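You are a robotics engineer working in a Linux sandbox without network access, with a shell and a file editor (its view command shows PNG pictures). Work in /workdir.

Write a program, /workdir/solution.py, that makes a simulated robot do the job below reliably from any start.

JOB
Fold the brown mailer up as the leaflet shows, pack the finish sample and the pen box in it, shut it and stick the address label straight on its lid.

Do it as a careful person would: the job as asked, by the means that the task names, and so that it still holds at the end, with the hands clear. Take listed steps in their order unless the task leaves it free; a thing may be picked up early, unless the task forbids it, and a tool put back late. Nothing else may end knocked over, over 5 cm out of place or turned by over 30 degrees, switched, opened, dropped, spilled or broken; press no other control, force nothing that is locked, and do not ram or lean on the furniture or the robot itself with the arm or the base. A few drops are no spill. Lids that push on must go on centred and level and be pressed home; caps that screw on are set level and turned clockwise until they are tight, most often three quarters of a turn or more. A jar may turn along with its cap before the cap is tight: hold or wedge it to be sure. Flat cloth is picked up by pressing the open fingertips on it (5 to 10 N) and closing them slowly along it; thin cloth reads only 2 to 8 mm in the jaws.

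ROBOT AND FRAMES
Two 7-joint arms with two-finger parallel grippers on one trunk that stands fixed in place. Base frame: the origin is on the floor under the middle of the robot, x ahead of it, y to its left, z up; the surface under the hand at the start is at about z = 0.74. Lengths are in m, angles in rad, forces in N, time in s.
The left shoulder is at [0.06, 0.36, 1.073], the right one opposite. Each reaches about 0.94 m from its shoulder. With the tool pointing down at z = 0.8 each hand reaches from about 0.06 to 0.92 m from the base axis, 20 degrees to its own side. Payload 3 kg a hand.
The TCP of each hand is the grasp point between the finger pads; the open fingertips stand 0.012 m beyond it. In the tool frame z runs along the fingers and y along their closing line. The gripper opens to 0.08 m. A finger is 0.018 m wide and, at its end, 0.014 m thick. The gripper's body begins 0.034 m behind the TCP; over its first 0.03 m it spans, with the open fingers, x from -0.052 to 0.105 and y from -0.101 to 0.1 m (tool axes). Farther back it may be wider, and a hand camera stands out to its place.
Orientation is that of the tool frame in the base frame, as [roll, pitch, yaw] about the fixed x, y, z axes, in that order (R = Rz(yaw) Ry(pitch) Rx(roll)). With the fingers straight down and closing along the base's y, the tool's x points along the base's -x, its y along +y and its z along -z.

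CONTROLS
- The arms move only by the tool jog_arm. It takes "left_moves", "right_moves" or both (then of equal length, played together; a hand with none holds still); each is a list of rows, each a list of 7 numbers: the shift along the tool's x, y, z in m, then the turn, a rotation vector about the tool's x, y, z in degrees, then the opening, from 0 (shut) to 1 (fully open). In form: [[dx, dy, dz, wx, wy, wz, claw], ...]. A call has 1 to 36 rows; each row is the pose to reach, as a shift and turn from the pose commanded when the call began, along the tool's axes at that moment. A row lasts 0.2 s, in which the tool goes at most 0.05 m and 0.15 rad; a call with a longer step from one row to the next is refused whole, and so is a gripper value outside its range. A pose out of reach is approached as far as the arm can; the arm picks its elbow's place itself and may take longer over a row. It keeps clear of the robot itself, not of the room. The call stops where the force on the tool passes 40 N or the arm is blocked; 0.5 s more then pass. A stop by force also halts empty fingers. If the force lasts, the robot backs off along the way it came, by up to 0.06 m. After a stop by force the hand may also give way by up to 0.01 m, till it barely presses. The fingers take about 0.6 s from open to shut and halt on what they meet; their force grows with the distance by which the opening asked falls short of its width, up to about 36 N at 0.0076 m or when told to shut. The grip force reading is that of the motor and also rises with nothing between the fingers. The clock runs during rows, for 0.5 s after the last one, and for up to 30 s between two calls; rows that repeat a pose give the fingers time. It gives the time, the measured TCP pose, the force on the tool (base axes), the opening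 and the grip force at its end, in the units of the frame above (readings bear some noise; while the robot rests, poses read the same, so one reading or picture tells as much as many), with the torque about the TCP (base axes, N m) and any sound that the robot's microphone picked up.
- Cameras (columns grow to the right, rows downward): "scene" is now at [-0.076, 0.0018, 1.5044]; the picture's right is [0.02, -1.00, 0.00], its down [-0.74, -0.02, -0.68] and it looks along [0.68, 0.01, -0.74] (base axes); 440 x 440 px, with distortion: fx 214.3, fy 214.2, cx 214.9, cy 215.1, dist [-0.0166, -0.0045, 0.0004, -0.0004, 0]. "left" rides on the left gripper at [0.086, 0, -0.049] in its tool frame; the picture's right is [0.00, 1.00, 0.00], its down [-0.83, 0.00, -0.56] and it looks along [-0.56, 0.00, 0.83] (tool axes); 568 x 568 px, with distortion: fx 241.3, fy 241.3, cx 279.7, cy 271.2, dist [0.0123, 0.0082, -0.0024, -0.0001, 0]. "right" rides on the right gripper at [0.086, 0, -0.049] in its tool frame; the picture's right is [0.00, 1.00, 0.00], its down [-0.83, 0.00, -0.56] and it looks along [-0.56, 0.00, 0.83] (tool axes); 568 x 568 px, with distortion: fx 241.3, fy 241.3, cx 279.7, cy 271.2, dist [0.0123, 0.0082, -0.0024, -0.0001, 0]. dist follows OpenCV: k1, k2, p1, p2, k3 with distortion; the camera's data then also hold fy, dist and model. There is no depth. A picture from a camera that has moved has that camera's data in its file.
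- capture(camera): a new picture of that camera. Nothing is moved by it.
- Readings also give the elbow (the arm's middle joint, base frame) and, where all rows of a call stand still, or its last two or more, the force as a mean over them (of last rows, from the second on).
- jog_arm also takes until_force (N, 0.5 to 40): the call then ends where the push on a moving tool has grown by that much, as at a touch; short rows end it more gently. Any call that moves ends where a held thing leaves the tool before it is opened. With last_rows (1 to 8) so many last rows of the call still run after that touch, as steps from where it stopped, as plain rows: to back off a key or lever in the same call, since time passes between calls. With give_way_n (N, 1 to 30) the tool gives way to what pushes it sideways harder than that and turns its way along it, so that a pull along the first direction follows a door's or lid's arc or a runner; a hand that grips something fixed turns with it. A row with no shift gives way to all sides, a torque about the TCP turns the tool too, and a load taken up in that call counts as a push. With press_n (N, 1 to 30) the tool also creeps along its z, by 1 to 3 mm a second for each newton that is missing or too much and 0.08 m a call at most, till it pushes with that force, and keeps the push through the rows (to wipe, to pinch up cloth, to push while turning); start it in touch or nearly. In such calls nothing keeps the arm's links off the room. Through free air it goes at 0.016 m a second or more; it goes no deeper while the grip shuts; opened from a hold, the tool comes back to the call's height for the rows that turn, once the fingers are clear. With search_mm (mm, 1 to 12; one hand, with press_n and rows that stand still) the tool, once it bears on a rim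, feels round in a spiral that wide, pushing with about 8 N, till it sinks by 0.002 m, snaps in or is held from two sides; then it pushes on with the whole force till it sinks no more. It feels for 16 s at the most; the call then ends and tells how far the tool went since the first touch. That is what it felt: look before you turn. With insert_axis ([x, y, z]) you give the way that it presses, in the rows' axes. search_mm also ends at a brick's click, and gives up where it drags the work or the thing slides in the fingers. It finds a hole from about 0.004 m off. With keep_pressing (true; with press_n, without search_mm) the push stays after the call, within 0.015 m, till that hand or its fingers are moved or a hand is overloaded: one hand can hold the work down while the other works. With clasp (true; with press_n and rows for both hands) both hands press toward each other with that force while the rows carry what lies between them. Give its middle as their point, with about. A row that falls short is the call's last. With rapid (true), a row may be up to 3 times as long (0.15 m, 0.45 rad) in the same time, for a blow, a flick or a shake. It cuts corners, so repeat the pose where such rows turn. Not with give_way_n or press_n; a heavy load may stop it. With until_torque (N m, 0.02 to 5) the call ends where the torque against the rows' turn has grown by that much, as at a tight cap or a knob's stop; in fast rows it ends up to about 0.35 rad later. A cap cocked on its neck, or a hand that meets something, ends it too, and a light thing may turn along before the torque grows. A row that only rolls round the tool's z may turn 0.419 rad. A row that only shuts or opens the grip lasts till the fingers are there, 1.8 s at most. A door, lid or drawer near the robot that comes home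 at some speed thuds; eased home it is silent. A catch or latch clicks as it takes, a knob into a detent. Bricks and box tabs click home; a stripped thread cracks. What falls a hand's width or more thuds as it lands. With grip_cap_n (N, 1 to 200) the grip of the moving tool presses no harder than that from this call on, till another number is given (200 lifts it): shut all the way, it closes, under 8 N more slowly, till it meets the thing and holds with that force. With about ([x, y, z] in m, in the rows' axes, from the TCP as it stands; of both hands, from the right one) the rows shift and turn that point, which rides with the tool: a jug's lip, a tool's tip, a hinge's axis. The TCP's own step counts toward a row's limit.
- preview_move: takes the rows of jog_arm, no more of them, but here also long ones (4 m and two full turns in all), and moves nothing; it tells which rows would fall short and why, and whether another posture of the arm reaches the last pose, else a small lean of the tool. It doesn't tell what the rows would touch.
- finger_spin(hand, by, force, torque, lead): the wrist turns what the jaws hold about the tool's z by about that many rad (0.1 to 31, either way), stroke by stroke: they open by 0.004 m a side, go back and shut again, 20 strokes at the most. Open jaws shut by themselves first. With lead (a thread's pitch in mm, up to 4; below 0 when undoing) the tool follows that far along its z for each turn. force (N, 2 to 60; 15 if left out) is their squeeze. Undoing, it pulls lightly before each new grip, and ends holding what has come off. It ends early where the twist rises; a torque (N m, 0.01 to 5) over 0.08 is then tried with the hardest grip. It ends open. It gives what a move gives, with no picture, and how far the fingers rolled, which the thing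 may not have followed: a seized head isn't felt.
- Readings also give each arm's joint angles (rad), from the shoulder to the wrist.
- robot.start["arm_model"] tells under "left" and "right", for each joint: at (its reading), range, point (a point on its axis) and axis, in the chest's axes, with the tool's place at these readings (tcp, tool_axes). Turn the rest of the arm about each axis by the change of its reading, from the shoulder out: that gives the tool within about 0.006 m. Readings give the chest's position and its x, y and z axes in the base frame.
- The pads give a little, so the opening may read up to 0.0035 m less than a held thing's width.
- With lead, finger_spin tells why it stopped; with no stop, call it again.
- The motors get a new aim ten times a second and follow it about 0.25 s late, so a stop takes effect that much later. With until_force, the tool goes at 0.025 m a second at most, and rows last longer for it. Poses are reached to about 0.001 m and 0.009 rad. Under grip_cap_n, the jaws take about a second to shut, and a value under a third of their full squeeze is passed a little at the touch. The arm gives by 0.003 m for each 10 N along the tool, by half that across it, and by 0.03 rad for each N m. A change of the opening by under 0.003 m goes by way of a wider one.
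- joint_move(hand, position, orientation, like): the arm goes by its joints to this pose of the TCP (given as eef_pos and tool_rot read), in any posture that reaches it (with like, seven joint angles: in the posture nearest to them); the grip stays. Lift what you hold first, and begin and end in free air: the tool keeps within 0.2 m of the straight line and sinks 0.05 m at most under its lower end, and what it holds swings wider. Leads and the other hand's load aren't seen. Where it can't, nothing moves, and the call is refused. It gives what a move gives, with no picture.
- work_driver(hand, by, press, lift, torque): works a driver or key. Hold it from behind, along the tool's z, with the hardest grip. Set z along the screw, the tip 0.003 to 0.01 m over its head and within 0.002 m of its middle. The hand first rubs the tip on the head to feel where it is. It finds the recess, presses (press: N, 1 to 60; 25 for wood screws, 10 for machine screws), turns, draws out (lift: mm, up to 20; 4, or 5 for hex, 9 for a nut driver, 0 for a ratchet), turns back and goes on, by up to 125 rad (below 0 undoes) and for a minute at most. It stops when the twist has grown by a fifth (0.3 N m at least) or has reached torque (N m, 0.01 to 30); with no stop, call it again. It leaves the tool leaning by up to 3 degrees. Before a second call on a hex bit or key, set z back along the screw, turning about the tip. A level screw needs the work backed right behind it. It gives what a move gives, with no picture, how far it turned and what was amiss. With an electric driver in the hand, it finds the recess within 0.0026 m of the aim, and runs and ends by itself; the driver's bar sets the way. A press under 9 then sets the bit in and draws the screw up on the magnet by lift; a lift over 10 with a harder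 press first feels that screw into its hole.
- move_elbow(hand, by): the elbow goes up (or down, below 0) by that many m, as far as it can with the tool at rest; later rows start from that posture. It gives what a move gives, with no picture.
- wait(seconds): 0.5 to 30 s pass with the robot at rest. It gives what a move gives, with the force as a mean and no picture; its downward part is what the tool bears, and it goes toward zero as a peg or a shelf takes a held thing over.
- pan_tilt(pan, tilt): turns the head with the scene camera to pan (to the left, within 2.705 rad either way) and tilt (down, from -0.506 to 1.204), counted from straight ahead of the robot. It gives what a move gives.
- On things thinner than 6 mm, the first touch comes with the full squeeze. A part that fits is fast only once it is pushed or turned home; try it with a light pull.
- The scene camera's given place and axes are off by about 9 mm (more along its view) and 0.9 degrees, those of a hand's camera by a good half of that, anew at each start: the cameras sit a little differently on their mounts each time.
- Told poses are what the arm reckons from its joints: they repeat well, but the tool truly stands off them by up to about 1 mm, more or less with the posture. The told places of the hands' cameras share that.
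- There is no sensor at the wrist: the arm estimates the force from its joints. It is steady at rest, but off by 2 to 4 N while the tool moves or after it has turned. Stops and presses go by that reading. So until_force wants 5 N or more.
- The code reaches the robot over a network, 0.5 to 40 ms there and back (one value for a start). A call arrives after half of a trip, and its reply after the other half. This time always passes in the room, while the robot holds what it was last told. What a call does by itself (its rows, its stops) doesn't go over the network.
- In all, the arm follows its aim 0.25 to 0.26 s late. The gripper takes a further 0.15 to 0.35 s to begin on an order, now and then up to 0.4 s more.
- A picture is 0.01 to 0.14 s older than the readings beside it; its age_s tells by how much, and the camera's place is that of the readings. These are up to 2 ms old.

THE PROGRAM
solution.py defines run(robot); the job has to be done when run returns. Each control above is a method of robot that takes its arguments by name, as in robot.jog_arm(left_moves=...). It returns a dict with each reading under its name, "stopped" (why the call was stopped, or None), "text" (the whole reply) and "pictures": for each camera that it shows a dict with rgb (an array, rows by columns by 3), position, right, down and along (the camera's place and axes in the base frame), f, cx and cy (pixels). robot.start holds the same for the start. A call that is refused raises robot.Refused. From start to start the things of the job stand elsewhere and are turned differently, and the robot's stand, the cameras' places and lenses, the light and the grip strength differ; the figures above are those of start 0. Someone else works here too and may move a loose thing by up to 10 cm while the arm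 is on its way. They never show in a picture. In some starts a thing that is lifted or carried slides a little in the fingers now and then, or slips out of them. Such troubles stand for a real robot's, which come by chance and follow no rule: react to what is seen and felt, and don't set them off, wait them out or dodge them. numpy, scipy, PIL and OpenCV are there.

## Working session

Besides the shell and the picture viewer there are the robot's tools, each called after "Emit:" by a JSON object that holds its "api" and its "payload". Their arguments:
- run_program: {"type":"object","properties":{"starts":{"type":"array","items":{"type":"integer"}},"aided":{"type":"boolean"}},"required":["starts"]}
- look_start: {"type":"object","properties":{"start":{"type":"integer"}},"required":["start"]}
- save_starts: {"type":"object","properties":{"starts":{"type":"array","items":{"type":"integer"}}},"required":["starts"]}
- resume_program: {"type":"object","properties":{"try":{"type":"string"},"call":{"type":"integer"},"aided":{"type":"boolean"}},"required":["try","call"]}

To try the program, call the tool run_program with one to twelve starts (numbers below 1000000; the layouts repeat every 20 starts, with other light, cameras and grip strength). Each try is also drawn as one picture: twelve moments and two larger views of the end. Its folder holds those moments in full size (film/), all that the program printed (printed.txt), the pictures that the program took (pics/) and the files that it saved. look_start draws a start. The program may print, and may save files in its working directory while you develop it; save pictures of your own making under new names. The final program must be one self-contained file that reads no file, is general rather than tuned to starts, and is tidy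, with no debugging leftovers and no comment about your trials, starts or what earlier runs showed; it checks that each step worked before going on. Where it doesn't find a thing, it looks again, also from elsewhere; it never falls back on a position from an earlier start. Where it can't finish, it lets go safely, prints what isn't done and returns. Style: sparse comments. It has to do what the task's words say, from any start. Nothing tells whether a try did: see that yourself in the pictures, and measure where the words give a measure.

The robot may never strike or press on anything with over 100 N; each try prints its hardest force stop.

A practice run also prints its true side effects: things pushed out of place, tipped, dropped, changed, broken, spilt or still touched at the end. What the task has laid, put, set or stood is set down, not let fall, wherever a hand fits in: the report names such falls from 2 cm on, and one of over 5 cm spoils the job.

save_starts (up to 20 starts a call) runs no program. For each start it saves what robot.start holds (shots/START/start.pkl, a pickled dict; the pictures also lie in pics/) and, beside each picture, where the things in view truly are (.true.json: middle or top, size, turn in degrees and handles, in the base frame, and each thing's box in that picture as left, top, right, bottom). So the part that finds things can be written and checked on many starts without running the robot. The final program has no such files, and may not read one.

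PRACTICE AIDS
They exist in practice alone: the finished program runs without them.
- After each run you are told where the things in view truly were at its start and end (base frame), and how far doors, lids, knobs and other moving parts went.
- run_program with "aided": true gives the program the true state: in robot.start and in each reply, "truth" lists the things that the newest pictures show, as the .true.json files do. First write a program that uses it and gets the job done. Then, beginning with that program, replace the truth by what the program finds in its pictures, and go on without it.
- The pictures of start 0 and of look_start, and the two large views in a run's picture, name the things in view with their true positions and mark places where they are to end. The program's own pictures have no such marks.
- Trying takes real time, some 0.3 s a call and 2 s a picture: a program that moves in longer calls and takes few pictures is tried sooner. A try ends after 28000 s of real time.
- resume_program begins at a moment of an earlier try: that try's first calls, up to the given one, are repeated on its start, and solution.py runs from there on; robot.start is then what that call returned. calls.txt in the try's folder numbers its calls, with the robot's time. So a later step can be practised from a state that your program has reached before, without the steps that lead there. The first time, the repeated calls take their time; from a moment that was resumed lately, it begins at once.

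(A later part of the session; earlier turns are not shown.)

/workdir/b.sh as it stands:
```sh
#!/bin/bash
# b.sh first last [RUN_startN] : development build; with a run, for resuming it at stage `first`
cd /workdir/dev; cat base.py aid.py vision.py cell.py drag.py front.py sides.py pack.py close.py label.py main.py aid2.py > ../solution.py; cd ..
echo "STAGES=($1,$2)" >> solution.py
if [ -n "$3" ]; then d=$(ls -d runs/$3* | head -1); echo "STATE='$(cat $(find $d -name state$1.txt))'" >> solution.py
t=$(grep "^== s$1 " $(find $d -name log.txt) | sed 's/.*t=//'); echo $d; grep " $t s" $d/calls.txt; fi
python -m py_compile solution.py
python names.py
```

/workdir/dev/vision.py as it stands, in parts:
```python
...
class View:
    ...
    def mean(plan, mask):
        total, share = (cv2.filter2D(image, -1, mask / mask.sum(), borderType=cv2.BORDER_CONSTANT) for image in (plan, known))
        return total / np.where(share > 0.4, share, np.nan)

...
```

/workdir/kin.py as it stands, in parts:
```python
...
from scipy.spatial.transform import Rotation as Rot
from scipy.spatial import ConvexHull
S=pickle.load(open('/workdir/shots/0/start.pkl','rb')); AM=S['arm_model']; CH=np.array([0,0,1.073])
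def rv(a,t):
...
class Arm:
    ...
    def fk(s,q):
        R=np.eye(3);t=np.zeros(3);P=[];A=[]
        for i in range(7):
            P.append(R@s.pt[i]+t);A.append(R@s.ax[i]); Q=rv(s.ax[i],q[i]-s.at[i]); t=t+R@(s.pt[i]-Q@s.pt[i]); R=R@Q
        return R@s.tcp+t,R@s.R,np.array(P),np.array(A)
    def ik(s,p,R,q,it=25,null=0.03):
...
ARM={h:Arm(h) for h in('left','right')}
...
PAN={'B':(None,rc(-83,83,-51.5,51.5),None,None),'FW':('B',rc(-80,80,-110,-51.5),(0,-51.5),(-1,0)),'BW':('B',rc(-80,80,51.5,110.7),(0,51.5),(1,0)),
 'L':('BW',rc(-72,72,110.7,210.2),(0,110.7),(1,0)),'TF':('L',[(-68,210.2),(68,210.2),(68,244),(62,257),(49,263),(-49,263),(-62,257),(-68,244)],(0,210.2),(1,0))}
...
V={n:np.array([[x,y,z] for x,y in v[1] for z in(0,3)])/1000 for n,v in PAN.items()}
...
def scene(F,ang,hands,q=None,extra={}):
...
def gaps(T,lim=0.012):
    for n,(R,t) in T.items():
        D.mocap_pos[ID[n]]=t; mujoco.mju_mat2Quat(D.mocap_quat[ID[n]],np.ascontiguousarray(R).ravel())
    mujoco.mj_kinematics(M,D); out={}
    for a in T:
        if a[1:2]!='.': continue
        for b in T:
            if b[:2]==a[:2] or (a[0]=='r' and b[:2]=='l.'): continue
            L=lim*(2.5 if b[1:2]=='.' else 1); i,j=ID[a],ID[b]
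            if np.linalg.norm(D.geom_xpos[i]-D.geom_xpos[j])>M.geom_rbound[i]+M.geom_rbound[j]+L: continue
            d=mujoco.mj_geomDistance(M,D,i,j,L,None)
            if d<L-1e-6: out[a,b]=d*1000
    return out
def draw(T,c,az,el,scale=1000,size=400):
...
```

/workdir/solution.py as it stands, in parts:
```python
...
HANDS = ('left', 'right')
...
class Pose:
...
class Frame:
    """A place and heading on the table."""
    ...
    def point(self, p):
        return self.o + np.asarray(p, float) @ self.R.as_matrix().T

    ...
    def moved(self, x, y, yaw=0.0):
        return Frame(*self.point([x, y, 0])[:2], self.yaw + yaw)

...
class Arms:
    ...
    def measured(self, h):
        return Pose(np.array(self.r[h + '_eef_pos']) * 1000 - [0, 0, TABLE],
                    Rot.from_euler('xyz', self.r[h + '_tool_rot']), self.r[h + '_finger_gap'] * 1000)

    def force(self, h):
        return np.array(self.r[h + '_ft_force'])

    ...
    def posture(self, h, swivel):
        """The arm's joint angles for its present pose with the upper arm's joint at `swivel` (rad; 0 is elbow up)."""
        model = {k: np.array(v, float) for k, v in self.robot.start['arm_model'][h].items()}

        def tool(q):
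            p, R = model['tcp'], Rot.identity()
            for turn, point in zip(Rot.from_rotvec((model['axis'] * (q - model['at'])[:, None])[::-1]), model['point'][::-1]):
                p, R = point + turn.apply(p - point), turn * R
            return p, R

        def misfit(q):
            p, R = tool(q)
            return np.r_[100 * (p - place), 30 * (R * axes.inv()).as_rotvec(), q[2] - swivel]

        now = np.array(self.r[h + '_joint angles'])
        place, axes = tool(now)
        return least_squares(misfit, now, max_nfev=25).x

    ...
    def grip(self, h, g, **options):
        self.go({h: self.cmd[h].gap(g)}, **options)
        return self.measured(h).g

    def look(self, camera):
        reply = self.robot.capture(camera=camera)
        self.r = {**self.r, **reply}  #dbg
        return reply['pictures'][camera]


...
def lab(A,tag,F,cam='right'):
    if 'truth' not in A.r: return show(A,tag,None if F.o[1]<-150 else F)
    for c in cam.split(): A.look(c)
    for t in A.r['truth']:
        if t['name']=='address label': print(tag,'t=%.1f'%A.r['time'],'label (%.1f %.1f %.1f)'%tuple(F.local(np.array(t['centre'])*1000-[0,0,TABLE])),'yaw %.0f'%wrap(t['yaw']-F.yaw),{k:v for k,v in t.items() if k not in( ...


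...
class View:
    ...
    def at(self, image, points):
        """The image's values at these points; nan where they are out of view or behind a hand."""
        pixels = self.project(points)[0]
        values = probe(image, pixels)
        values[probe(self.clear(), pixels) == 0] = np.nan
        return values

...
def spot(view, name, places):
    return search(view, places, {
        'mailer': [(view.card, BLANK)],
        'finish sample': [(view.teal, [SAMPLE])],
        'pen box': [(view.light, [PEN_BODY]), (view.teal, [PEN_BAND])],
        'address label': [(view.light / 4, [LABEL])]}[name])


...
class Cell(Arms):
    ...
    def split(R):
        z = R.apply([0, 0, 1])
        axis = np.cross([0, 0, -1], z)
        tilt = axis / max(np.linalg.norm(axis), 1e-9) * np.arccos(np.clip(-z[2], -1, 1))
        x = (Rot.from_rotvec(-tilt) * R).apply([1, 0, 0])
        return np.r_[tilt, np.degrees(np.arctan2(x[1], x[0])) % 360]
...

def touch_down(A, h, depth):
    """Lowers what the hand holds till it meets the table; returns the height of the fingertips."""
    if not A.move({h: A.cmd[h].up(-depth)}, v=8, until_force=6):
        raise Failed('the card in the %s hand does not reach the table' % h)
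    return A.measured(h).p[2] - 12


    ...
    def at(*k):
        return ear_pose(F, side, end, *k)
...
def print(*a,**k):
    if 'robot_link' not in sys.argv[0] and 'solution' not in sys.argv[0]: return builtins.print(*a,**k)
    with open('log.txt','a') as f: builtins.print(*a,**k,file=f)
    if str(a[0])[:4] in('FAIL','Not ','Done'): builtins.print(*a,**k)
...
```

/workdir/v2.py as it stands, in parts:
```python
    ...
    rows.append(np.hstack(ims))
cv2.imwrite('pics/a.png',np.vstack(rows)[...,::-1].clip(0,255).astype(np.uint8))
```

```bash
cd /workdir && cat > fake.py <<'E'
"""offline kinematic check: python fake.py EDGE label_x label_y label_yaw [-s a b] [-q] [-v] [-d tags]"""
import sys
from kin import *
G={}; exec(open('solution.py').read(),G); Pose=G['Pose']; HANDS=G['HANDS']; Frame=G['Frame']
class MF:
    def __init__(s,F,z=0): s.R=F.R; s.o=F.o/1000+[0,0,.74+z/1000]; s.yaw=F.yaw
class Fake:
    class Refused(Exception): pass
    def __init__(s,q=None):
        s.q={h:(ARM[h].at.copy() if q is None else np.array(q[h])) for h in HANDS}; s.P={}; s.t=0; s.rows=[]; s.ang={}; s.extra={}; s.shots=[]; s.F=None
        for h in HANDS:
            t,R,_,_=ARM[h].fk(s.q[h]); s.P[h]=Pose(t,Rot.from_matrix(R),0.08)
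        s.start={**S,**s.read()}
    def read(s):
        r={'stopped':None,'time':s.t,'text':'','pictures':{c:None for c in('left','right','scene')}}
        for h in HANDS: r.update({h+'_eef_pos':s.P[h].p,h+'_tool_rot':s.P[h].R.as_euler('xyz'),h+'_finger_gap':max(s.P[h].g,0.003),h+'_ft_force':[0,0,0],h+'_joint angles':s.q[h]})
        return r
    def jog_arm(s,**k):
        M={h:k[h+'_moves'] for h in HANDS if h+'_moves' in k}; P0=dict(s.P)
        for i in range(len(next(iter(M.values())))):
            err={}
            for h,m in M.items():
                r=m[i]; P=Pose(P0[h].p+P0[h].R.apply(r[:3]),P0[h].R*Rot.from_rotvec(r[3:6],degrees=True),r[6]*.08)
                s.q[h],err[h]=ARM[h].ik(P.p,P.R.as_matrix(),s.q[h]); s.P[h]=P
            s.rows.append((dict(s.P),dict(s.q),err)); s.t+=0.2
        s.t+=0.5; return s.read()
    def joint_move(s,hand,position,orientation,like=None):
        h=hand; R=Rot.from_euler('xyz',orientation); q0=s.q[h]; q,e=ARM[h].ik(np.array(position),R.as_matrix(),q0 if like is None else np.array(like),it=100)
        for t in np.linspace(0,1,8):
            s.q[h]=q0+t*(q-q0); p,Q,_,_=ARM[h].fk(s.q[h]); s.P[h]=Pose(p,Rot.from_matrix(Q),s.P[h].g); s.rows.append((dict(s.P,jm=1),dict(s.q),{h:e}))
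        s.t+=2; return s.read()
    def wait(s,seconds): s.t+=seconds; return s.read()
    def capture(s,camera): return s.read()
def chainof(n): return [] if n is None else [n]+chainof(PAN[n][0])
def show(A,tag,F=None,cam=None,**ang):
    s=A.robot; moved={n for n,a in ang.items() if a!=s.ang.get(n,0)}; s.ang.update(ang); W={}; lim={}
    if F is not None and s.F is not None and F is not s.F or 'Z' in moved: moved.add('B')
    s.F=F=F if F and F.o[1]>-150 else s.F or A.F
    for i,(P,q,err) in enumerate(s.rows):
        T=scene(MF(F,s.ang.get('Z',0)),s.ang,{h:P[h] for h in HANDS},q,s.extra)
        for (a,b),d in gaps(T,0.018).items():
            if b in PAN and ('-p' not in sys.argv or d>5) or b=='table' and (d>4 or 'tip' in a): continue
            if 'tip' in a and b in PAN and (d>-2.0 or b in moved or b=='B' or not any(s.ang.get(n,0) for n in chainof(b))): continue
            if b in PAN and i<len(s.rows)-1 and moved&set(chainof(b)): continue
            if d<W.get((a,b),(99,))[0]: W[a,b]=(d,i)
        for h in err:
            m=np.minimum(q[h]-ARM[h].rng[:,0],ARM[h].rng[:,1]-q[h]); j=m.argmin()
            if err[h]>1e-3: lim[h]='%s UNREACH j%d %.3f@%d'%(h,j+1,err[h],i)
            elif m[j]<0.08 and h not in lim: lim[h]='%s near j%d'%(h,j+1)
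            if abs(q[h][5])<0.12 and 'jm' not in P: lim[h+'s']='%s SING'%h
    if W or lim or '-v' in sys.argv: print(f's{STAGE} {tag} n={len(s.rows)}',*lim.values(),*[f'{a}/{b}={d:.0f}@{i}' for (a,b),(d,i) in sorted(W.items(),key=lambda k:k[1])[:3]],*([str(s.q[h].round(1).tolist()).replace(' ','') for h in HANDS] if '-q' in sys.argv else []))
    if s.rows: s.shots.append((str(tag),T,F))
    s.rows=[]
G['show']=G['lab']=show; G['touch_down']=lambda A,h,d:34 if h=='right' else 23; G['fork']=lambda A,h:A.grip(h,0); G['need']=lambda *a:None
edge,lx,ly,lyaw=map(float,sys.argv[1:5]); R=Fake(); A=G['Cell'](R); A.edge=edge; A.F=Frame(edge+70,80,-90); L=Frame(lx,ly,lyaw)
A.places={'address label':L,'finish sample':Frame(590,450,180),'pen box':Frame(610,450,270)}
R.extra={'feeder':(*L.point([0,43,0])[:2]/1000,lyaw),'leaflet':(edge/1000+.525,0,-90)}
A.locate=lambda *a,**k:A.F; A.see=lambda c:None; G['inspect']=lambda A,v,n,p:(A.places[n],G['TOPS'][n][-1]); G['holds']=lambda *a:True
exec(open('mock.py').read())
a,b=map(int,sys.argv[sys.argv.index('-s')+1:][:2]) if '-s' in sys.argv else (2,99)
for STAGE,step in enumerate([s for _,ss in G['JOB'] for s in ss]):
    if a<=STAGE<=b: step(A); show(A,'end')
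print('total',round(R.t))
if '-d' in sys.argv:
    want=sys.argv[sys.argv.index('-d')+1].split(','); ims=[]
    for tag,T,F in R.shots:
        if tag in want:
            c=F.point([0,0,70])/1000+[0,0,.74]; im=np.vstack([draw(T,c,F.yaw-90,15,800,360),draw(T,c,F.yaw,10,800,360),draw(T,c,F.yaw-90,88,800,360)]); cv2.putText(im,tag,(3,14),0,0.5,(0,0,0)); ims.append(im)
    cv2.imwrite('pics/a.png',np.hstack(ims)[...,::-1])
E
touch mock.py; ./b.sh 0 99; time python fake.py 295 379 -281 -82 -q
```

```text
s3 under n=56 r.fin+/table=-1@47 [0.1,0.7,0.4,2.2,0.3,0.2,-1.5] [0.1,0.7,1.1,2.5,-1.7,1.1,0.9]
s6 half n=5 l.sbox/table=0@1 [-0.0,0.4,0.0,2.7,1.5,0.9,0.1] [1.1,0.5,-0.1,2.2,1.5,0.3,-2.1]
s6 pinch n=4 l.sbox/table=0@3 [0.0,0.4,0.1,2.6,1.6,0.9,0.1] [1.1,0.5,-0.1,2.2,1.5,0.3,-2.1]
s6 free n=8 l.sbox/table=0@0 [-0.1,0.4,-0.0,2.6,1.4,1.0,0.2] [1.1,0.5,-0.1,2.2,1.5,0.3,-2.1]
s6 behind n=6 l.sbox/table=0@0 [-0.0,0.7,0.0,2.0,1.2,1.0,0.5] [1.1,0.5,-0.1,2.2,1.5,0.3,-2.1]
s6 half n=5 l.sbox/table=0@4 [-0.0,0.6,0.0,2.1,1.3,1.0,0.5] [1.1,0.5,-0.1,2.2,1.5,0.3,-2.1]
s6 pinch n=4 l.sbox/table=0@0 [0.0,0.6,0.1,2.2,1.3,0.9,0.5] [1.1,0.5,-0.1,2.2,1.5,0.3,-2.1]
s6 free n=16 l.sbox/table=0@3 [-0.1,0.4,-0.0,2.6,1.4,0.9,0.2] [1.1,0.5,-0.1,2.2,1.5,0.3,-2.1]
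s6 over n=8 l.tip-/r.sbox=23@5 l.body/r.sbox=29@7 l.body/r.j6=31@3 [0.1,0.3,0.3,2.5,1.4,0.6,-1.0] [1.1,0.5,-0.1,2.2,1.5,0.3,-2.1]
s6 off n=7 l.tip-/r.sbox=32@0 l.body/r.j6=38@1 [-0.2,0.2,0.0,2.5,1.2,1.0,-1.1] [1.1,0.5,-0.1,2.2,1.5,0.3,-2.1]
s7 rolled n=20 l.body/r.sbox=0@16 l.j6/r.j6=24@15 l.pilot/r.sbox=26@19 [0.7,0.4,-0.2,2.6,0.4,0.2,0.1] [1.1,0.5,-0.1,2.2,1.5,0.3,-2.1]
s7 shut n=9 l.body/r.body=0@0 l.body/r.tip-=0@4 l.body/r.sbox=5@0 [0.7,0.3,-0.3,2.6,0.3,0.2,0.1] [1.1,0.5,-0.1,2.2,1.5,0.3,-2.1]
s7 pinch n=13 l.body/r.tip-=0@1 l.body/r.fin-=0@1 l.body/r.body=0@2 [0.7,0.4,-0.2,2.6,0.4,0.2,0.1] [1.1,0.5,-0.1,2.2,1.5,0.3,-2.1]
s7 behind n=32 l.body/r.sbox=10@0 l.pilot/r.sbox=27@0 l.j6/r.j6=29@0 [0.7,0.4,-0.2,2.6,0.4,0.2,0.1] [0.8,0.4,-0.1,2.5,2.2,0.8,0.2]
s7 half n=5 r.sbox/table=0@1 [0.7,0.4,-0.2,2.6,0.4,0.2,0.1] [0.8,0.5,-0.1,2.4,2.1,0.8,0.3]
s7 in n=7 l.body/r.cam=39@6 [0.7,0.4,-0.2,2.6,0.4,0.2,0.1] [0.8,0.5,-0.1,2.3,2.1,0.8,0.4]
s7 pinch n=4 r.sbox/table=0@1 l.body/r.cam=36@3 [0.7,0.4,-0.2,2.6,0.4,0.2,0.1] [0.8,0.6,-0.1,2.2,2.1,0.8,0.3]
s7 free n=8 r.sbox/table=0@3 l.body/r.cam=36@0 [0.7,0.4,-0.2,2.6,0.4,0.2,0.1] [0.7,0.5,-0.1,2.4,2.0,0.9,0.3]
s7 behind n=6 r.sbox/table=0@5 [0.7,0.4,-0.2,2.6,0.4,0.2,0.1] [0.6,0.8,-0.2,1.9,1.7,0.9,0.7]
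s7 in n=7 r.sbox/table=0@5 [0.7,0.4,-0.2,2.6,0.4,0.2,0.1] [0.7,0.7,-0.1,1.9,1.8,0.8,0.6]
s7 pinch n=4 r.sbox/table=0@2 [0.7,0.4,-0.2,2.6,0.4,0.2,0.1] [0.7,0.7,-0.1,2.0,1.8,0.8,0.7]
s8 beside n=15 r.pilot/feeder=17@14 [0.1,0.2,0.2,2.7,1.4,0.4,-2.6] [0.6,0.4,-0.1,2.3,1.8,0.8,-1.1]
s8 under n=7 r.pilot/feeder=17@0 [0.1,0.1,0.2,2.7,1.3,0.6,-2.6] [0.7,0.5,-0.0,2.3,1.8,0.7,-1.1]
s8 over n=8 l.sbox/r.tip+=23@5 l.sbox/r.body=29@7 l.sbox/r.fin+=32@6 [0.1,0.2,0.2,2.7,1.4,0.4,-2.6] [0.8,0.6,0.1,2.0,1.6,0.4,-0.6]
s8 off n=7 l.sbox/r.tip+=32@0 [0.1,0.2,0.2,2.7,1.4,0.4,-2.6] [0.6,0.4,0.0,2.3,1.8,0.7,-1.0]
s8 rolled n=20 l.sbox/r.body=0@18 l.sbox/r.pilot=26@19 l.j6/r.j6=27@19 [0.1,0.2,0.2,2.7,1.4,0.4,-2.6] [1.3,0.7,-0.4,1.9,0.5,0.6,0.5]
s8 shut n=9 l.j6/r.j6=0@2 l.fin+/r.body=0@4 l.sbox/r.body=5@0 [0.1,0.2,0.2,2.7,1.4,0.4,-2.6] [1.3,0.7,-0.4,2.0,0.5,0.6,0.5]
s8 pinch n=13 l.j6/r.j6=0@0 l.fin+/r.body=0@5 l.sbox/r.pilot=0@9 [0.1,0.2,0.2,2.7,1.4,0.4,-2.6] [1.3,0.7,-0.4,1.9,0.5,0.6,0.5]
s8 z2.0 n=8 l.tip+/r.body=0@3 l.j6/r.j6=0@6 l.sbox/r.body=11@0 [0.1,0.2,0.2,2.7,1.4,0.4,-2.6] [1.3,0.8,-0.4,1.9,0.5,0.6,0.5]
s8 seated n=5 l.sbox/r.body=10@2 l.sbox/r.pilot=21@0 l.tip+/r.body=25@0 [0.1,0.2,0.2,2.7,1.4,0.4,-2.6] [1.3,0.6,-0.5,2.0,0.5,0.6,0.6]
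s9 carried n=13 l.sbox/r.body=23@0 l.j6/r.body=33@1 l.j6/r.pilot=37@1 [0.2,0.3,0.3,2.6,1.5,0.3,-2.6] [1.2,0.2,-0.6,2.5,0.2,0.5,-0.3]
s10 above n=64 l.body/r.body=0@63 l.pilot/r.body=45@63 [0.2,0.2,0.3,2.5,-0.2,0.4,0.7] [1.2,0.2,-0.6,2.5,0.2,0.5,-0.3]
s11 spun n=20 l.body/r.sbox=40@19 [0.7,0.1,-0.3,2.6,-0.2,0.3,0.8] [0.6,0.4,0.0,2.2,0.3,0.5,-1.2]
s11 back n=12 l.body/r.sbox=43@0 [0.4,0.1,-0.0,2.6,0.3,0.3,-0.9] [0.6,0.4,0.0,2.2,0.3,0.5,-1.2]
s11 spun n=20 l.body/r.body=12@18 l.body/r.pilot=23@19 l.pilot/r.body=25@18 [0.4,0.1,-0.0,2.6,0.3,0.3,-0.9] [1.3,0.4,-0.5,2.2,0.2,0.5,0.9]
s11 back n=12 l.body/r.pilot=0@1 l.body/r.body=12@0 l.pilot/r.body=25@0 [0.4,0.1,-0.0,2.6,0.3,0.3,-0.9] [0.9,0.3,-0.2,2.3,0.2,0.4,-0.4]
s13 f50 n=39 l.cam/r.sbox=28@38 [0.2,0.3,-0.1,2.5,1.8,1.1,-0.2] [0.7,0.4,0.1,1.9,-0.1,0.8,-0.7]
s13 roof n=6 l.cam/r.sbox=28@0 l.tip-/r.sbox=41@5 l.fin-/r.sbox=44@5 [0.2,0.3,-0.1,2.5,1.8,1.1,-0.2] [0.7,0.5,0.1,1.9,0.0,0.9,-0.8]
s13 free n=9 l.cam/r.sbox=36@0 l.tip-/r.sbox=40@2 l.fin-/r.sbox=42@2 [0.1,0.3,-0.2,2.5,1.6,1.3,-0.2] [0.7,0.5,0.1,1.9,0.0,0.9,-0.8]
s15 open n=55 r.fin-/feeder=0@53 r.body/feeder=2@54 r.tip+/feeder=5@50 [0.1,0.1,-0.2,2.6,1.5,1.2,-0.1] [-0.2,0.5,-0.2,2.6,1.2,1.5,-0.5]
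s15 near n=7 r.sbox/feeder=0@0 r.tip+/feeder=0@0 r.body/feeder=3@0 [0.1,0.1,-0.2,2.6,1.5,1.2,-0.1] [-0.2,0.4,-0.2,2.6,1.2,1.5,-0.5]
s15 shut n=1 r.tip-/feeder=4@0 r.tip+/feeder=6@0 r.fin-/feeder=9@0 [0.1,0.1,-0.2,2.6,1.5,1.2,-0.1] [-0.2,0.4,-0.2,2.6,1.2,1.5,-0.5]
s15 off n=12 r.tip+/feeder=0@0 r.tip-/feeder=7@0 r.fin-/feeder=11@0 [0.1,0.1,-0.2,2.6,1.5,1.2,-0.1] [-0.2,0.2,-0.3,2.7,1.1,1.5,-0.4]
s16 held n=13 l.sbox/r.tip+=22@12 l.body/r.tip+=22@12 l.body/r.tip-=22@12 [0.3,0.4,0.2,2.3,0.8,0.3,-1.8] [0.3,0.6,0.3,2.2,2.1,1.0,-0.2]
s16 opened n=1 l.sbox/r.tip+=14@0 l.sbox/r.fin+=17@0 l.body/r.tip+=22@0 [0.3,0.4,0.2,2.3,0.8,0.3,-1.8] [0.3,0.6,0.3,2.2,2.1,1.0,-0.2]
s16 pull n=10 l.body/r.fin+=0@0 l.sbox/r.tip+=17@0 l.sbox/r.fin+=20@0 [0.3,0.4,0.2,2.3,0.8,0.3,-1.8] [0.3,0.6,0.3,2.3,2.1,1.0,-0.2]
total 367
real	0m6.221s
user	0m6.236s
sys	0m0.082s
```

```bash
cd /workdir && python - <<'E'
s=open('kin.py').read()
s=s.replace("            if d<L-1e-6: out","""            if abs(d)<1e-7:
                X=V[a]@T[a][0].T+T[a][1]; Y=V[b]@T[b][0].T+T[b][1]; c=X.mean(0); X=X-c; Y=Y-c
                d=nnls(np.vstack([np.c_[X.T,-Y.T],30*np.r_[np.ones(len(X)),np.zeros(len(Y))],30*np.r_[np.zeros(len(X)),np.ones(len(Y))]]),[0,0,0,30,30])[1]
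            if d<L-1e-6: out""").replace("from scipy.spatial import ConvexHull","from scipy.spatial import ConvexHull\nfrom scipy.optimize import nnls")
open('kin.py','w').write(s)
E
for cfg in "52,24,-0.2" "52,28,-0.2" "48,36,-0.2" "48,36,-0.6" "52,28,0.8" "52,28,1.2"; do echo "== $cfg"; cat > mock.py <<E
X,LEAN,SW=$cfg
G['holding']=lambda F,side,roll=2:G['front_grip'](F,side,X,LEAN,roll,r=45)
sw=A.swivel; A.swivel=lambda h,a:sw(h,SW if abs(a)==0.2 else a)
E
python fake.py 295 379 -281 -82 -q -s 3 8 | grep -E "^s[78] (rolled|shut|pinch n=13|z2)|SING|UNRE|near" | cut -c1-170; done; : > mock.py
```

```text
== 52,24,-0.2
s7 rolled n=20 l.body/r.sbox=-1@19 l.j6/r.j6=7@16 l.fore/r.j6=19@19 [0.7,0.4,-0.3,2.6,0.4,0.2,0.1] [1.1,0.5,-0.2,2.2,1.4,0.3,-1.9]
s7 shut n=9 l.body/r.sbox=-0@0 l.j6/r.j6=19@0 l.fore/r.j6=20@0 [0.8,0.3,-0.3,2.6,0.4,0.3,0.1] [1.1,0.5,-0.2,2.2,1.4,0.3,-1.9]
s7 pinch n=13 l.body/r.sbox=5@1 l.fore/r.j6=16@12 l.j6/r.j6=18@12 [0.7,0.4,-0.3,2.6,0.5,0.2,0.0] [1.1,0.5,-0.2,2.2,1.4,0.3,-1.9]
s8 rolled n=20 l.sbox/r.body=-1@19 l.j6/r.j6=18@19 l.sbox/r.pilot=21@19 [0.5,0.2,-0.2,2.7,1.4,0.4,-2.6] [1.2,0.7,-0.4,1.9,0.4,0.6,0.6]
s8 shut n=9 l.sbox/r.body=-0@0 l.j6/r.j6=19@0 l.sbox/r.pilot=22@0 [0.5,0.2,-0.2,2.7,1.4,0.4,-2.6] [1.3,0.7,-0.4,2.0,0.4,0.6,0.6]
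s8 pinch n=13 l.sbox/r.body=5@0 l.j6/r.j6=21@0 l.sbox/r.pilot=23@12 [0.5,0.2,-0.2,2.7,1.4,0.4,-2.6] [1.2,0.7,-0.4,1.9,0.5,0.6,0.6]
s8 z2.0 n=8 l.sbox/r.body=6@0 l.sbox/r.pilot=17@7 l.j6/r.j6=24@0 [0.5,0.2,-0.2,2.7,1.4,0.4,-2.6] [1.2,0.7,-0.4,1.9,0.5,0.5,0.5]
== 52,28,-0.2
s7 rolled n=20 l.body/r.sbox=4@19 l.j6/r.j6=22@16 l.pilot/r.sbox=26@19 [0.7,0.4,-0.3,2.6,0.4,0.2,0.1] [1.1,0.5,-0.1,2.2,1.5,0.3,-2.1]
s7 shut n=9 l.body/r.sbox=5@0 l.j6/r.j6=25@0 l.pilot/r.sbox=27@0 [0.8,0.3,-0.3,2.6,0.4,0.3,0.1] [1.1,0.5,-0.1,2.2,1.5,0.3,-2.1]
s7 pinch n=13 l.body/r.sbox=10@8 l.j6/r.j6=26@12 l.fore/r.j6=27@12 [0.7,0.4,-0.3,2.6,0.5,0.2,0.0] [1.1,0.5,-0.1,2.2,1.5,0.3,-2.1]
s8 rolled n=20 l.sbox/r.body=4@19 l.sbox/r.pilot=26@19 l.j6/r.j6=27@19 [0.5,0.2,-0.2,2.7,1.4,0.5,-2.6] [1.3,0.7,-0.4,1.9,0.5,0.6,0.5]
s8 shut n=9 l.sbox/r.body=5@0 l.sbox/r.pilot=27@0 l.j6/r.j6=28@0 [0.5,0.2,-0.2,2.7,1.4,0.5,-2.6] [1.3,0.7,-0.4,2.0,0.5,0.6,0.5]
s8 pinch n=13 l.sbox/r.body=10@4 l.sbox/r.pilot=27@12 l.j6/r.j6=31@0 [0.5,0.2,-0.2,2.7,1.4,0.5,-2.6] [1.3,0.7,-0.4,1.9,0.5,0.6,0.5]
s8 z2.0 n=8 l.sbox/r.body=11@0 l.sbox/r.pilot=21@7 l.tip+/r.body=25@7 [0.5,0.2,-0.2,2.7,1.4,0.5,-2.6] [1.3,0.8,-0.4,1.9,0.5,0.6,0.5]
== 48,36,-0.2
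s7 rolled n=20 l.body/r.sbox=10@19 l.body/r.fin-=30@19 l.body/r.tip-=30@19 [0.7,0.4,-0.3,2.6,0.4,0.2,0.1] [1.0,0.5,-0.1,2.2,1.8,0.4,-2.4]
s7 shut n=9 l.body/r.sbox=11@0 l.body/r.fin-=31@0 l.body/r.tip-=31@0 [0.8,0.3,-0.3,2.6,0.4,0.3,0.1] [1.0,0.5,-0.1,2.2,1.8,0.4,-2.4]
s7 pinch n=13 l.body/r.sbox=16@4 l.body/r.tip-=29@12 l.body/r.fin-=31@12 [0.7,0.4,-0.3,2.6,0.5,0.2,0.0] [1.0,0.5,-0.1,2.2,1.8,0.4,-2.4]
s8 rolled n=20 l.sbox/r.body=10@19 l.fin+/r.body=30@19 l.tip+/r.body=30@19 [0.4,0.2,-0.2,2.6,1.5,0.7,-2.8] [1.3,0.7,-0.4,1.9,0.5,0.6,0.5]
s8 shut n=9 l.sbox/r.body=11@0 l.fin+/r.body=31@0 l.tip+/r.body=31@0 [0.4,0.2,-0.2,2.6,1.5,0.7,-2.8] [1.3,0.7,-0.4,2.0,0.5,0.6,0.5]
s8 pinch n=13 l.sbox/r.body=16@4 l.tip+/r.body=29@12 l.fin+/r.body=31@12 [0.4,0.2,-0.2,2.6,1.5,0.7,-2.8] [1.3,0.7,-0.4,1.9,0.5,0.6,0.5]
s8 z2.0 n=8 l.sbox/r.body=17@0 l.tip+/r.body=21@7 l.tip-/r.body=24@7 [0.4,0.2,-0.2,2.6,1.5,0.7,-2.8] [1.3,0.8,-0.4,1.9,0.5,0.6,0.5]
== 48,36,-0.6
s7 rolled n=20 l.body/r.sbox=10@19 l.body/r.fin-=30@19 l.body/r.tip-=30@19 [0.7,0.4,-0.3,2.6,0.4,0.2,0.1] [1.3,0.6,-0.4,2.2,1.8,0.6,-2.3]
s7 shut n=9 l.body/r.sbox=11@0 l.body/r.fin-=31@0 l.body/r.tip-=31@0 [0.8,0.3,-0.3,2.6,0.4,0.3,0.1] [1.3,0.6,-0.4,2.2,1.8,0.6,-2.3]
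s7 pinch n=13 l.body/r.sbox=16@6 l.body/r.tip-=29@12 l.body/r.fin-=31@12 [0.7,0.4,-0.3,2.6,0.5,0.2,0.0] [1.3,0.6,-0.4,2.2,1.8,0.6,-2.3]
s8 rolled n=20 l.sbox/r.body=10@19 l.fin+/r.body=30@19 l.tip+/r.body=30@19 [0.7,0.3,-0.4,2.6,1.5,0.7,-2.8] [1.2,0.7,-0.4,1.9,0.4,0.6,0.6]
s8 shut n=9 l.sbox/r.body=11@0 l.fin+/r.body=31@0 l.tip+/r.body=31@0 [0.7,0.3,-0.4,2.6,1.5,0.7,-2.8] [1.3,0.7,-0.4,2.0,0.4,0.6,0.6]
s8 pinch n=13 l.sbox/r.body=16@3 l.tip+/r.body=29@12 l.fin+/r.body=31@12 [0.7,0.3,-0.4,2.6,1.5,0.7,-2.8] [1.2,0.7,-0.4,1.9,0.5,0.6,0.6]
s8 z2.0 n=8 l.sbox/r.body=17@0 l.tip+/r.body=21@7 l.tip-/r.body=24@7 [0.7,0.3,-0.4,2.6,1.5,0.7,-2.8] [1.2,0.7,-0.4,1.9,0.5,0.5,0.5]
== 52,28,0.8
s5 taken n=30 right SING [0.1,-0.1,0.0,2.8,0.0,0.4,-0.7] [-0.4,1.0,1.0,2.3,-0.8,0.3,-0.9]
s5 carried n=6 right SING [0.1,-0.1,0.0,2.8,0.0,0.4,-0.7] [0.0,0.7,0.6,2.3,-0.8,-0.0,-0.3]
s6 under n=7 right SING [-0.1,0.3,-0.0,2.5,1.3,0.9,-1.2] [-0.1,0.7,0.7,2.3,-0.8,-0.1,-0.3]
s6 down n=5 right SING [-0.0,0.2,-0.0,2.6,1.2,0.9,-1.1] [0.0,0.7,0.6,2.3,-0.8,-0.0,-0.3]
s7 rolled n=20 l.body/r.sbox=4@19 l.pilot/r.sbox=26@19 l.body/r.fin-=30@19 [0.7,0.4,-0.3,2.6,0.4,0.2,0.1] [0.0,0.7,0.6,2.3,-0.8,-0.0,-0.3]
s7 shut n=9 l.body/r.sbox=5@0 l.pilot/r.sbox=27@0 l.body/r.fin-=31@0 [0.8,0.3,-0.3,2.6,0.4,0.3,0.1] [0.0,0.7,0.6,2.3,-0.8,-0.0,-0.3]
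s7 pinch n=13 l.body/r.sbox=10@5 l.pilot/r.sbox=27@12 l.body/r.tip-=31@12 [0.7,0.4,-0.3,2.6,0.5,0.2,0.0] [0.0,0.7,0.6,2.3,-0.8,-0.0,-0.3]
s7 behind n=56 right SING right near j7 l.body/r.sbox=10@0 l.pilot/r.sbox=27@0 l.body/r.tip-=31@0 [0.7,0.4,-0.3,2.6,0.5,0.2,0.0] [-0.5,1.2,0.9,2.7,-0.3,-0.5,1.8]
s7 behind n=6 right SING [0.7,0.4,-0.3,2.6,0.5,0.2,0.0] [-0.4,1.2,1.0,2.0,0.4,0.2,1.3]
s7 half n=5 right SING [0.7,0.4,-0.3,2.6,0.5,0.2,0.0] [-0.5,1.2,1.0,2.1,0.5,0.1,1.2]
s7 in n=7 right SING [0.7,0.4,-0.3,2.6,0.5,0.2,0.0] [-0.3,1.2,1.0,2.0,0.6,0.0,1.1]
s7 pinch n=4 right SING [0.7,0.4,-0.3,2.6,0.5,0.2,0.0] [-0.3,1.2,1.0,2.1,0.7,0.1,1.1]
s8 free n=16 right SING [-0.4,0.4,0.8,2.6,1.3,0.2,-2.5] [-0.7,1.4,1.2,2.5,0.8,-0.3,0.7]
s8 beside n=15 right SING r.pilot/feeder=17@14 [-0.5,0.3,0.7,2.7,1.2,0.3,-2.6] [-0.7,1.1,1.1,2.5,0.2,-0.1,-0.2]
s8 up n=6 right SING [-0.5,0.3,0.8,2.7,1.2,0.3,-2.5] [-0.3,0.9,1.1,2.3,0.4,-0.1,0.0]
s8 over n=8 right SING l.sbox/r.tip+=23@5 l.sbox/r.body=29@7 l.sbox/r.fin+=32@6 [-0.5,0.3,0.8,2.7,1.2,0.3,-2.5] [0.1,0.9,0.8,2.1,0.5,-0.1,0.1]
s8 off n=7 right SING l.sbox/r.tip+=32@0 [-0.5,0.3,0.8,2.7,1.2,0.3,-2.5] [-0.6,1.0,1.2,2.5,0.3,-0.1,-0.2]
s8 rolled n=20 right SING l.sbox/r.body=4@19 l.sbox/r.pilot=26@19 l.fin+/r.body=30@19 [-0.5,0.3,0.8,2.7,1.2,0.3,-2.5] [1.0,0.7,-0.1,1.9,0.2,0.5,0.8]
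s8 shut n=9 l.sbox/r.body=5@0 l.sbox/r.pilot=27@0 l.fin+/r.body=31@0 [-0.5,0.3,0.8,2.7,1.2,0.3,-2.5] [1.0,0.6,-0.1,2.0,0.2,0.5,0.7]
s8 pinch n=13 l.sbox/r.body=10@0 l.sbox/r.pilot=27@12 l.tip+/r.body=31@12 [-0.5,0.3,0.8,2.7,1.2,0.3,-2.5] [1.0,0.7,-0.2,2.0,0.2,0.5,0.7]
s8 z2.0 n=8 l.sbox/r.body=11@0 l.sbox/r.pilot=21@7 l.tip+/r.body=25@7 [-0.5,0.3,0.8,2.7,1.2,0.3,-2.5] [1.0,0.7,-0.2,1.9,0.2,0.5,0.7]
== 52,28,1.2
s7 rolled n=20 l.body/r.sbox=4@19 l.pilot/r.sbox=26@19 l.body/r.fin-=30@19 [0.7,0.4,-0.3,2.6,0.4,0.2,0.1] [-0.3,0.9,0.9,2.2,-1.4,0.2,0.1]
s7 shut n=9 l.body/r.sbox=5@0 l.pilot/r.sbox=27@0 l.body/r.fin-=31@0 [0.8,0.3,-0.3,2.6,0.4,0.3,0.1] [-0.3,0.9,0.9,2.2,-1.4,0.2,0.1]
s7 pinch n=13 l.body/r.sbox=10@9 l.pilot/r.sbox=27@12 l.body/r.tip-=31@12 [0.7,0.4,-0.3,2.6,0.5,0.2,0.0] [-0.3,0.9,0.9,2.2,-1.4,0.2,0.1]
s7 behind n=56 right SING right near j7 l.body/r.sbox=10@0 l.pilot/r.sbox=27@0 l.body/r.tip-=31@0 [0.7,0.4,-0.3,2.6,0.5,0.2,0.0] [-0.5,1.2,0.9,2.7,-0.3,-0.5,1.8]
s7 behind n=6 right SING [0.7,0.4,-0.3,2.6,0.5,0.2,0.0] [-0.4,1.2,1.0,2.0,0.4,0.2,1.3]
s7 half n=5 right SING [0.7,0.4,-0.3,2.6,0.5,0.2,0.0] [-0.5,1.2,1.0,2.1,0.5,0.1,1.2]
s7 in n=7 right SING [0.7,0.4,-0.3,2.6,0.5,0.2,0.0] [-0.3,1.2,1.0,2.0,0.6,0.0,1.1]
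s7 pinch n=4 right SING [0.7,0.4,-0.3,2.6,0.5,0.2,0.0] [-0.3,1.2,1.0,2.1,0.7,0.1,1.1]
s8 taken n=51 left SING [-0.6,0.5,1.0,2.7,1.1,0.1,-2.3] [-0.3,1.2,1.0,2.1,0.7,0.1,1.1]
s8 free n=16 right SING [-0.6,0.5,1.0,2.7,1.1,0.1,-2.3] [-0.7,1.4,1.2,2.5,0.8,-0.3,0.7]
s8 carried n=5 left SING [-0.8,0.4,1.0,2.7,1.0,0.2,-2.4] [-0.7,1.4,1.2,2.5,0.8,-0.3,0.7]
s8 beside n=15 right SING r.pilot/feeder=17@14 [-0.8,0.4,1.0,2.7,1.0,0.2,-2.4] [-0.7,1.1,1.1,2.5,0.2,-0.1,-0.2]
s8 up n=6 right SING [-0.8,0.4,1.0,2.7,1.0,0.2,-2.4] [-0.3,0.9,1.1,2.3,0.4,-0.1,0.0]
s8 over n=8 right SING l.sbox/r.tip+=23@5 l.sbox/r.body=29@7 l.sbox/r.fin+=32@6 [-0.8,0.4,1.0,2.7,1.0,0.2,-2.4] [0.1,0.9,0.8,2.1,0.5,-0.1,0.1]
s8 off n=7 right SING l.sbox/r.tip+=32@0 [-0.8,0.4,1.0,2.7,1.0,0.2,-2.4] [-0.6,1.0,1.2,2.5,0.3,-0.1,-0.2]
s8 rolled n=20 right SING l.sbox/r.body=4@19 l.sbox/r.pilot=26@19 l.fin+/r.body=30@19 [-0.8,0.4,1.0,2.7,1.0,0.2,-2.4] [1.0,0.7,-0.1,1.9,0.2,0.5,0.8]
s8 shut n=9 l.sbox/r.body=5@0 l.sbox/r.pilot=27@0 l.fin+/r.body=31@0 [-0.8,0.4,1.0,2.7,1.0,0.2,-2.4] [1.0,0.6,-0.1,2.0,0.2,0.5,0.7]
s8 pinch n=13 l.sbox/r.body=10@0 l.sbox/r.pilot=27@12 l.tip+/r.body=31@12 [-0.8,0.4,1.0,2.7,1.0,0.2,-2.4] [1.0,0.7,-0.2,2.0,0.2,0.5,0.7]
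s8 z2.0 n=8 l.sbox/r.body=11@0 l.sbox/r.pilot=21@7 l.tip+/r.body=25@7 [-0.8,0.4,1.0,2.7,1.0,0.2,-2.4] [1.0,0.7,-0.2,1.9,0.2,0.5,0.7]
```

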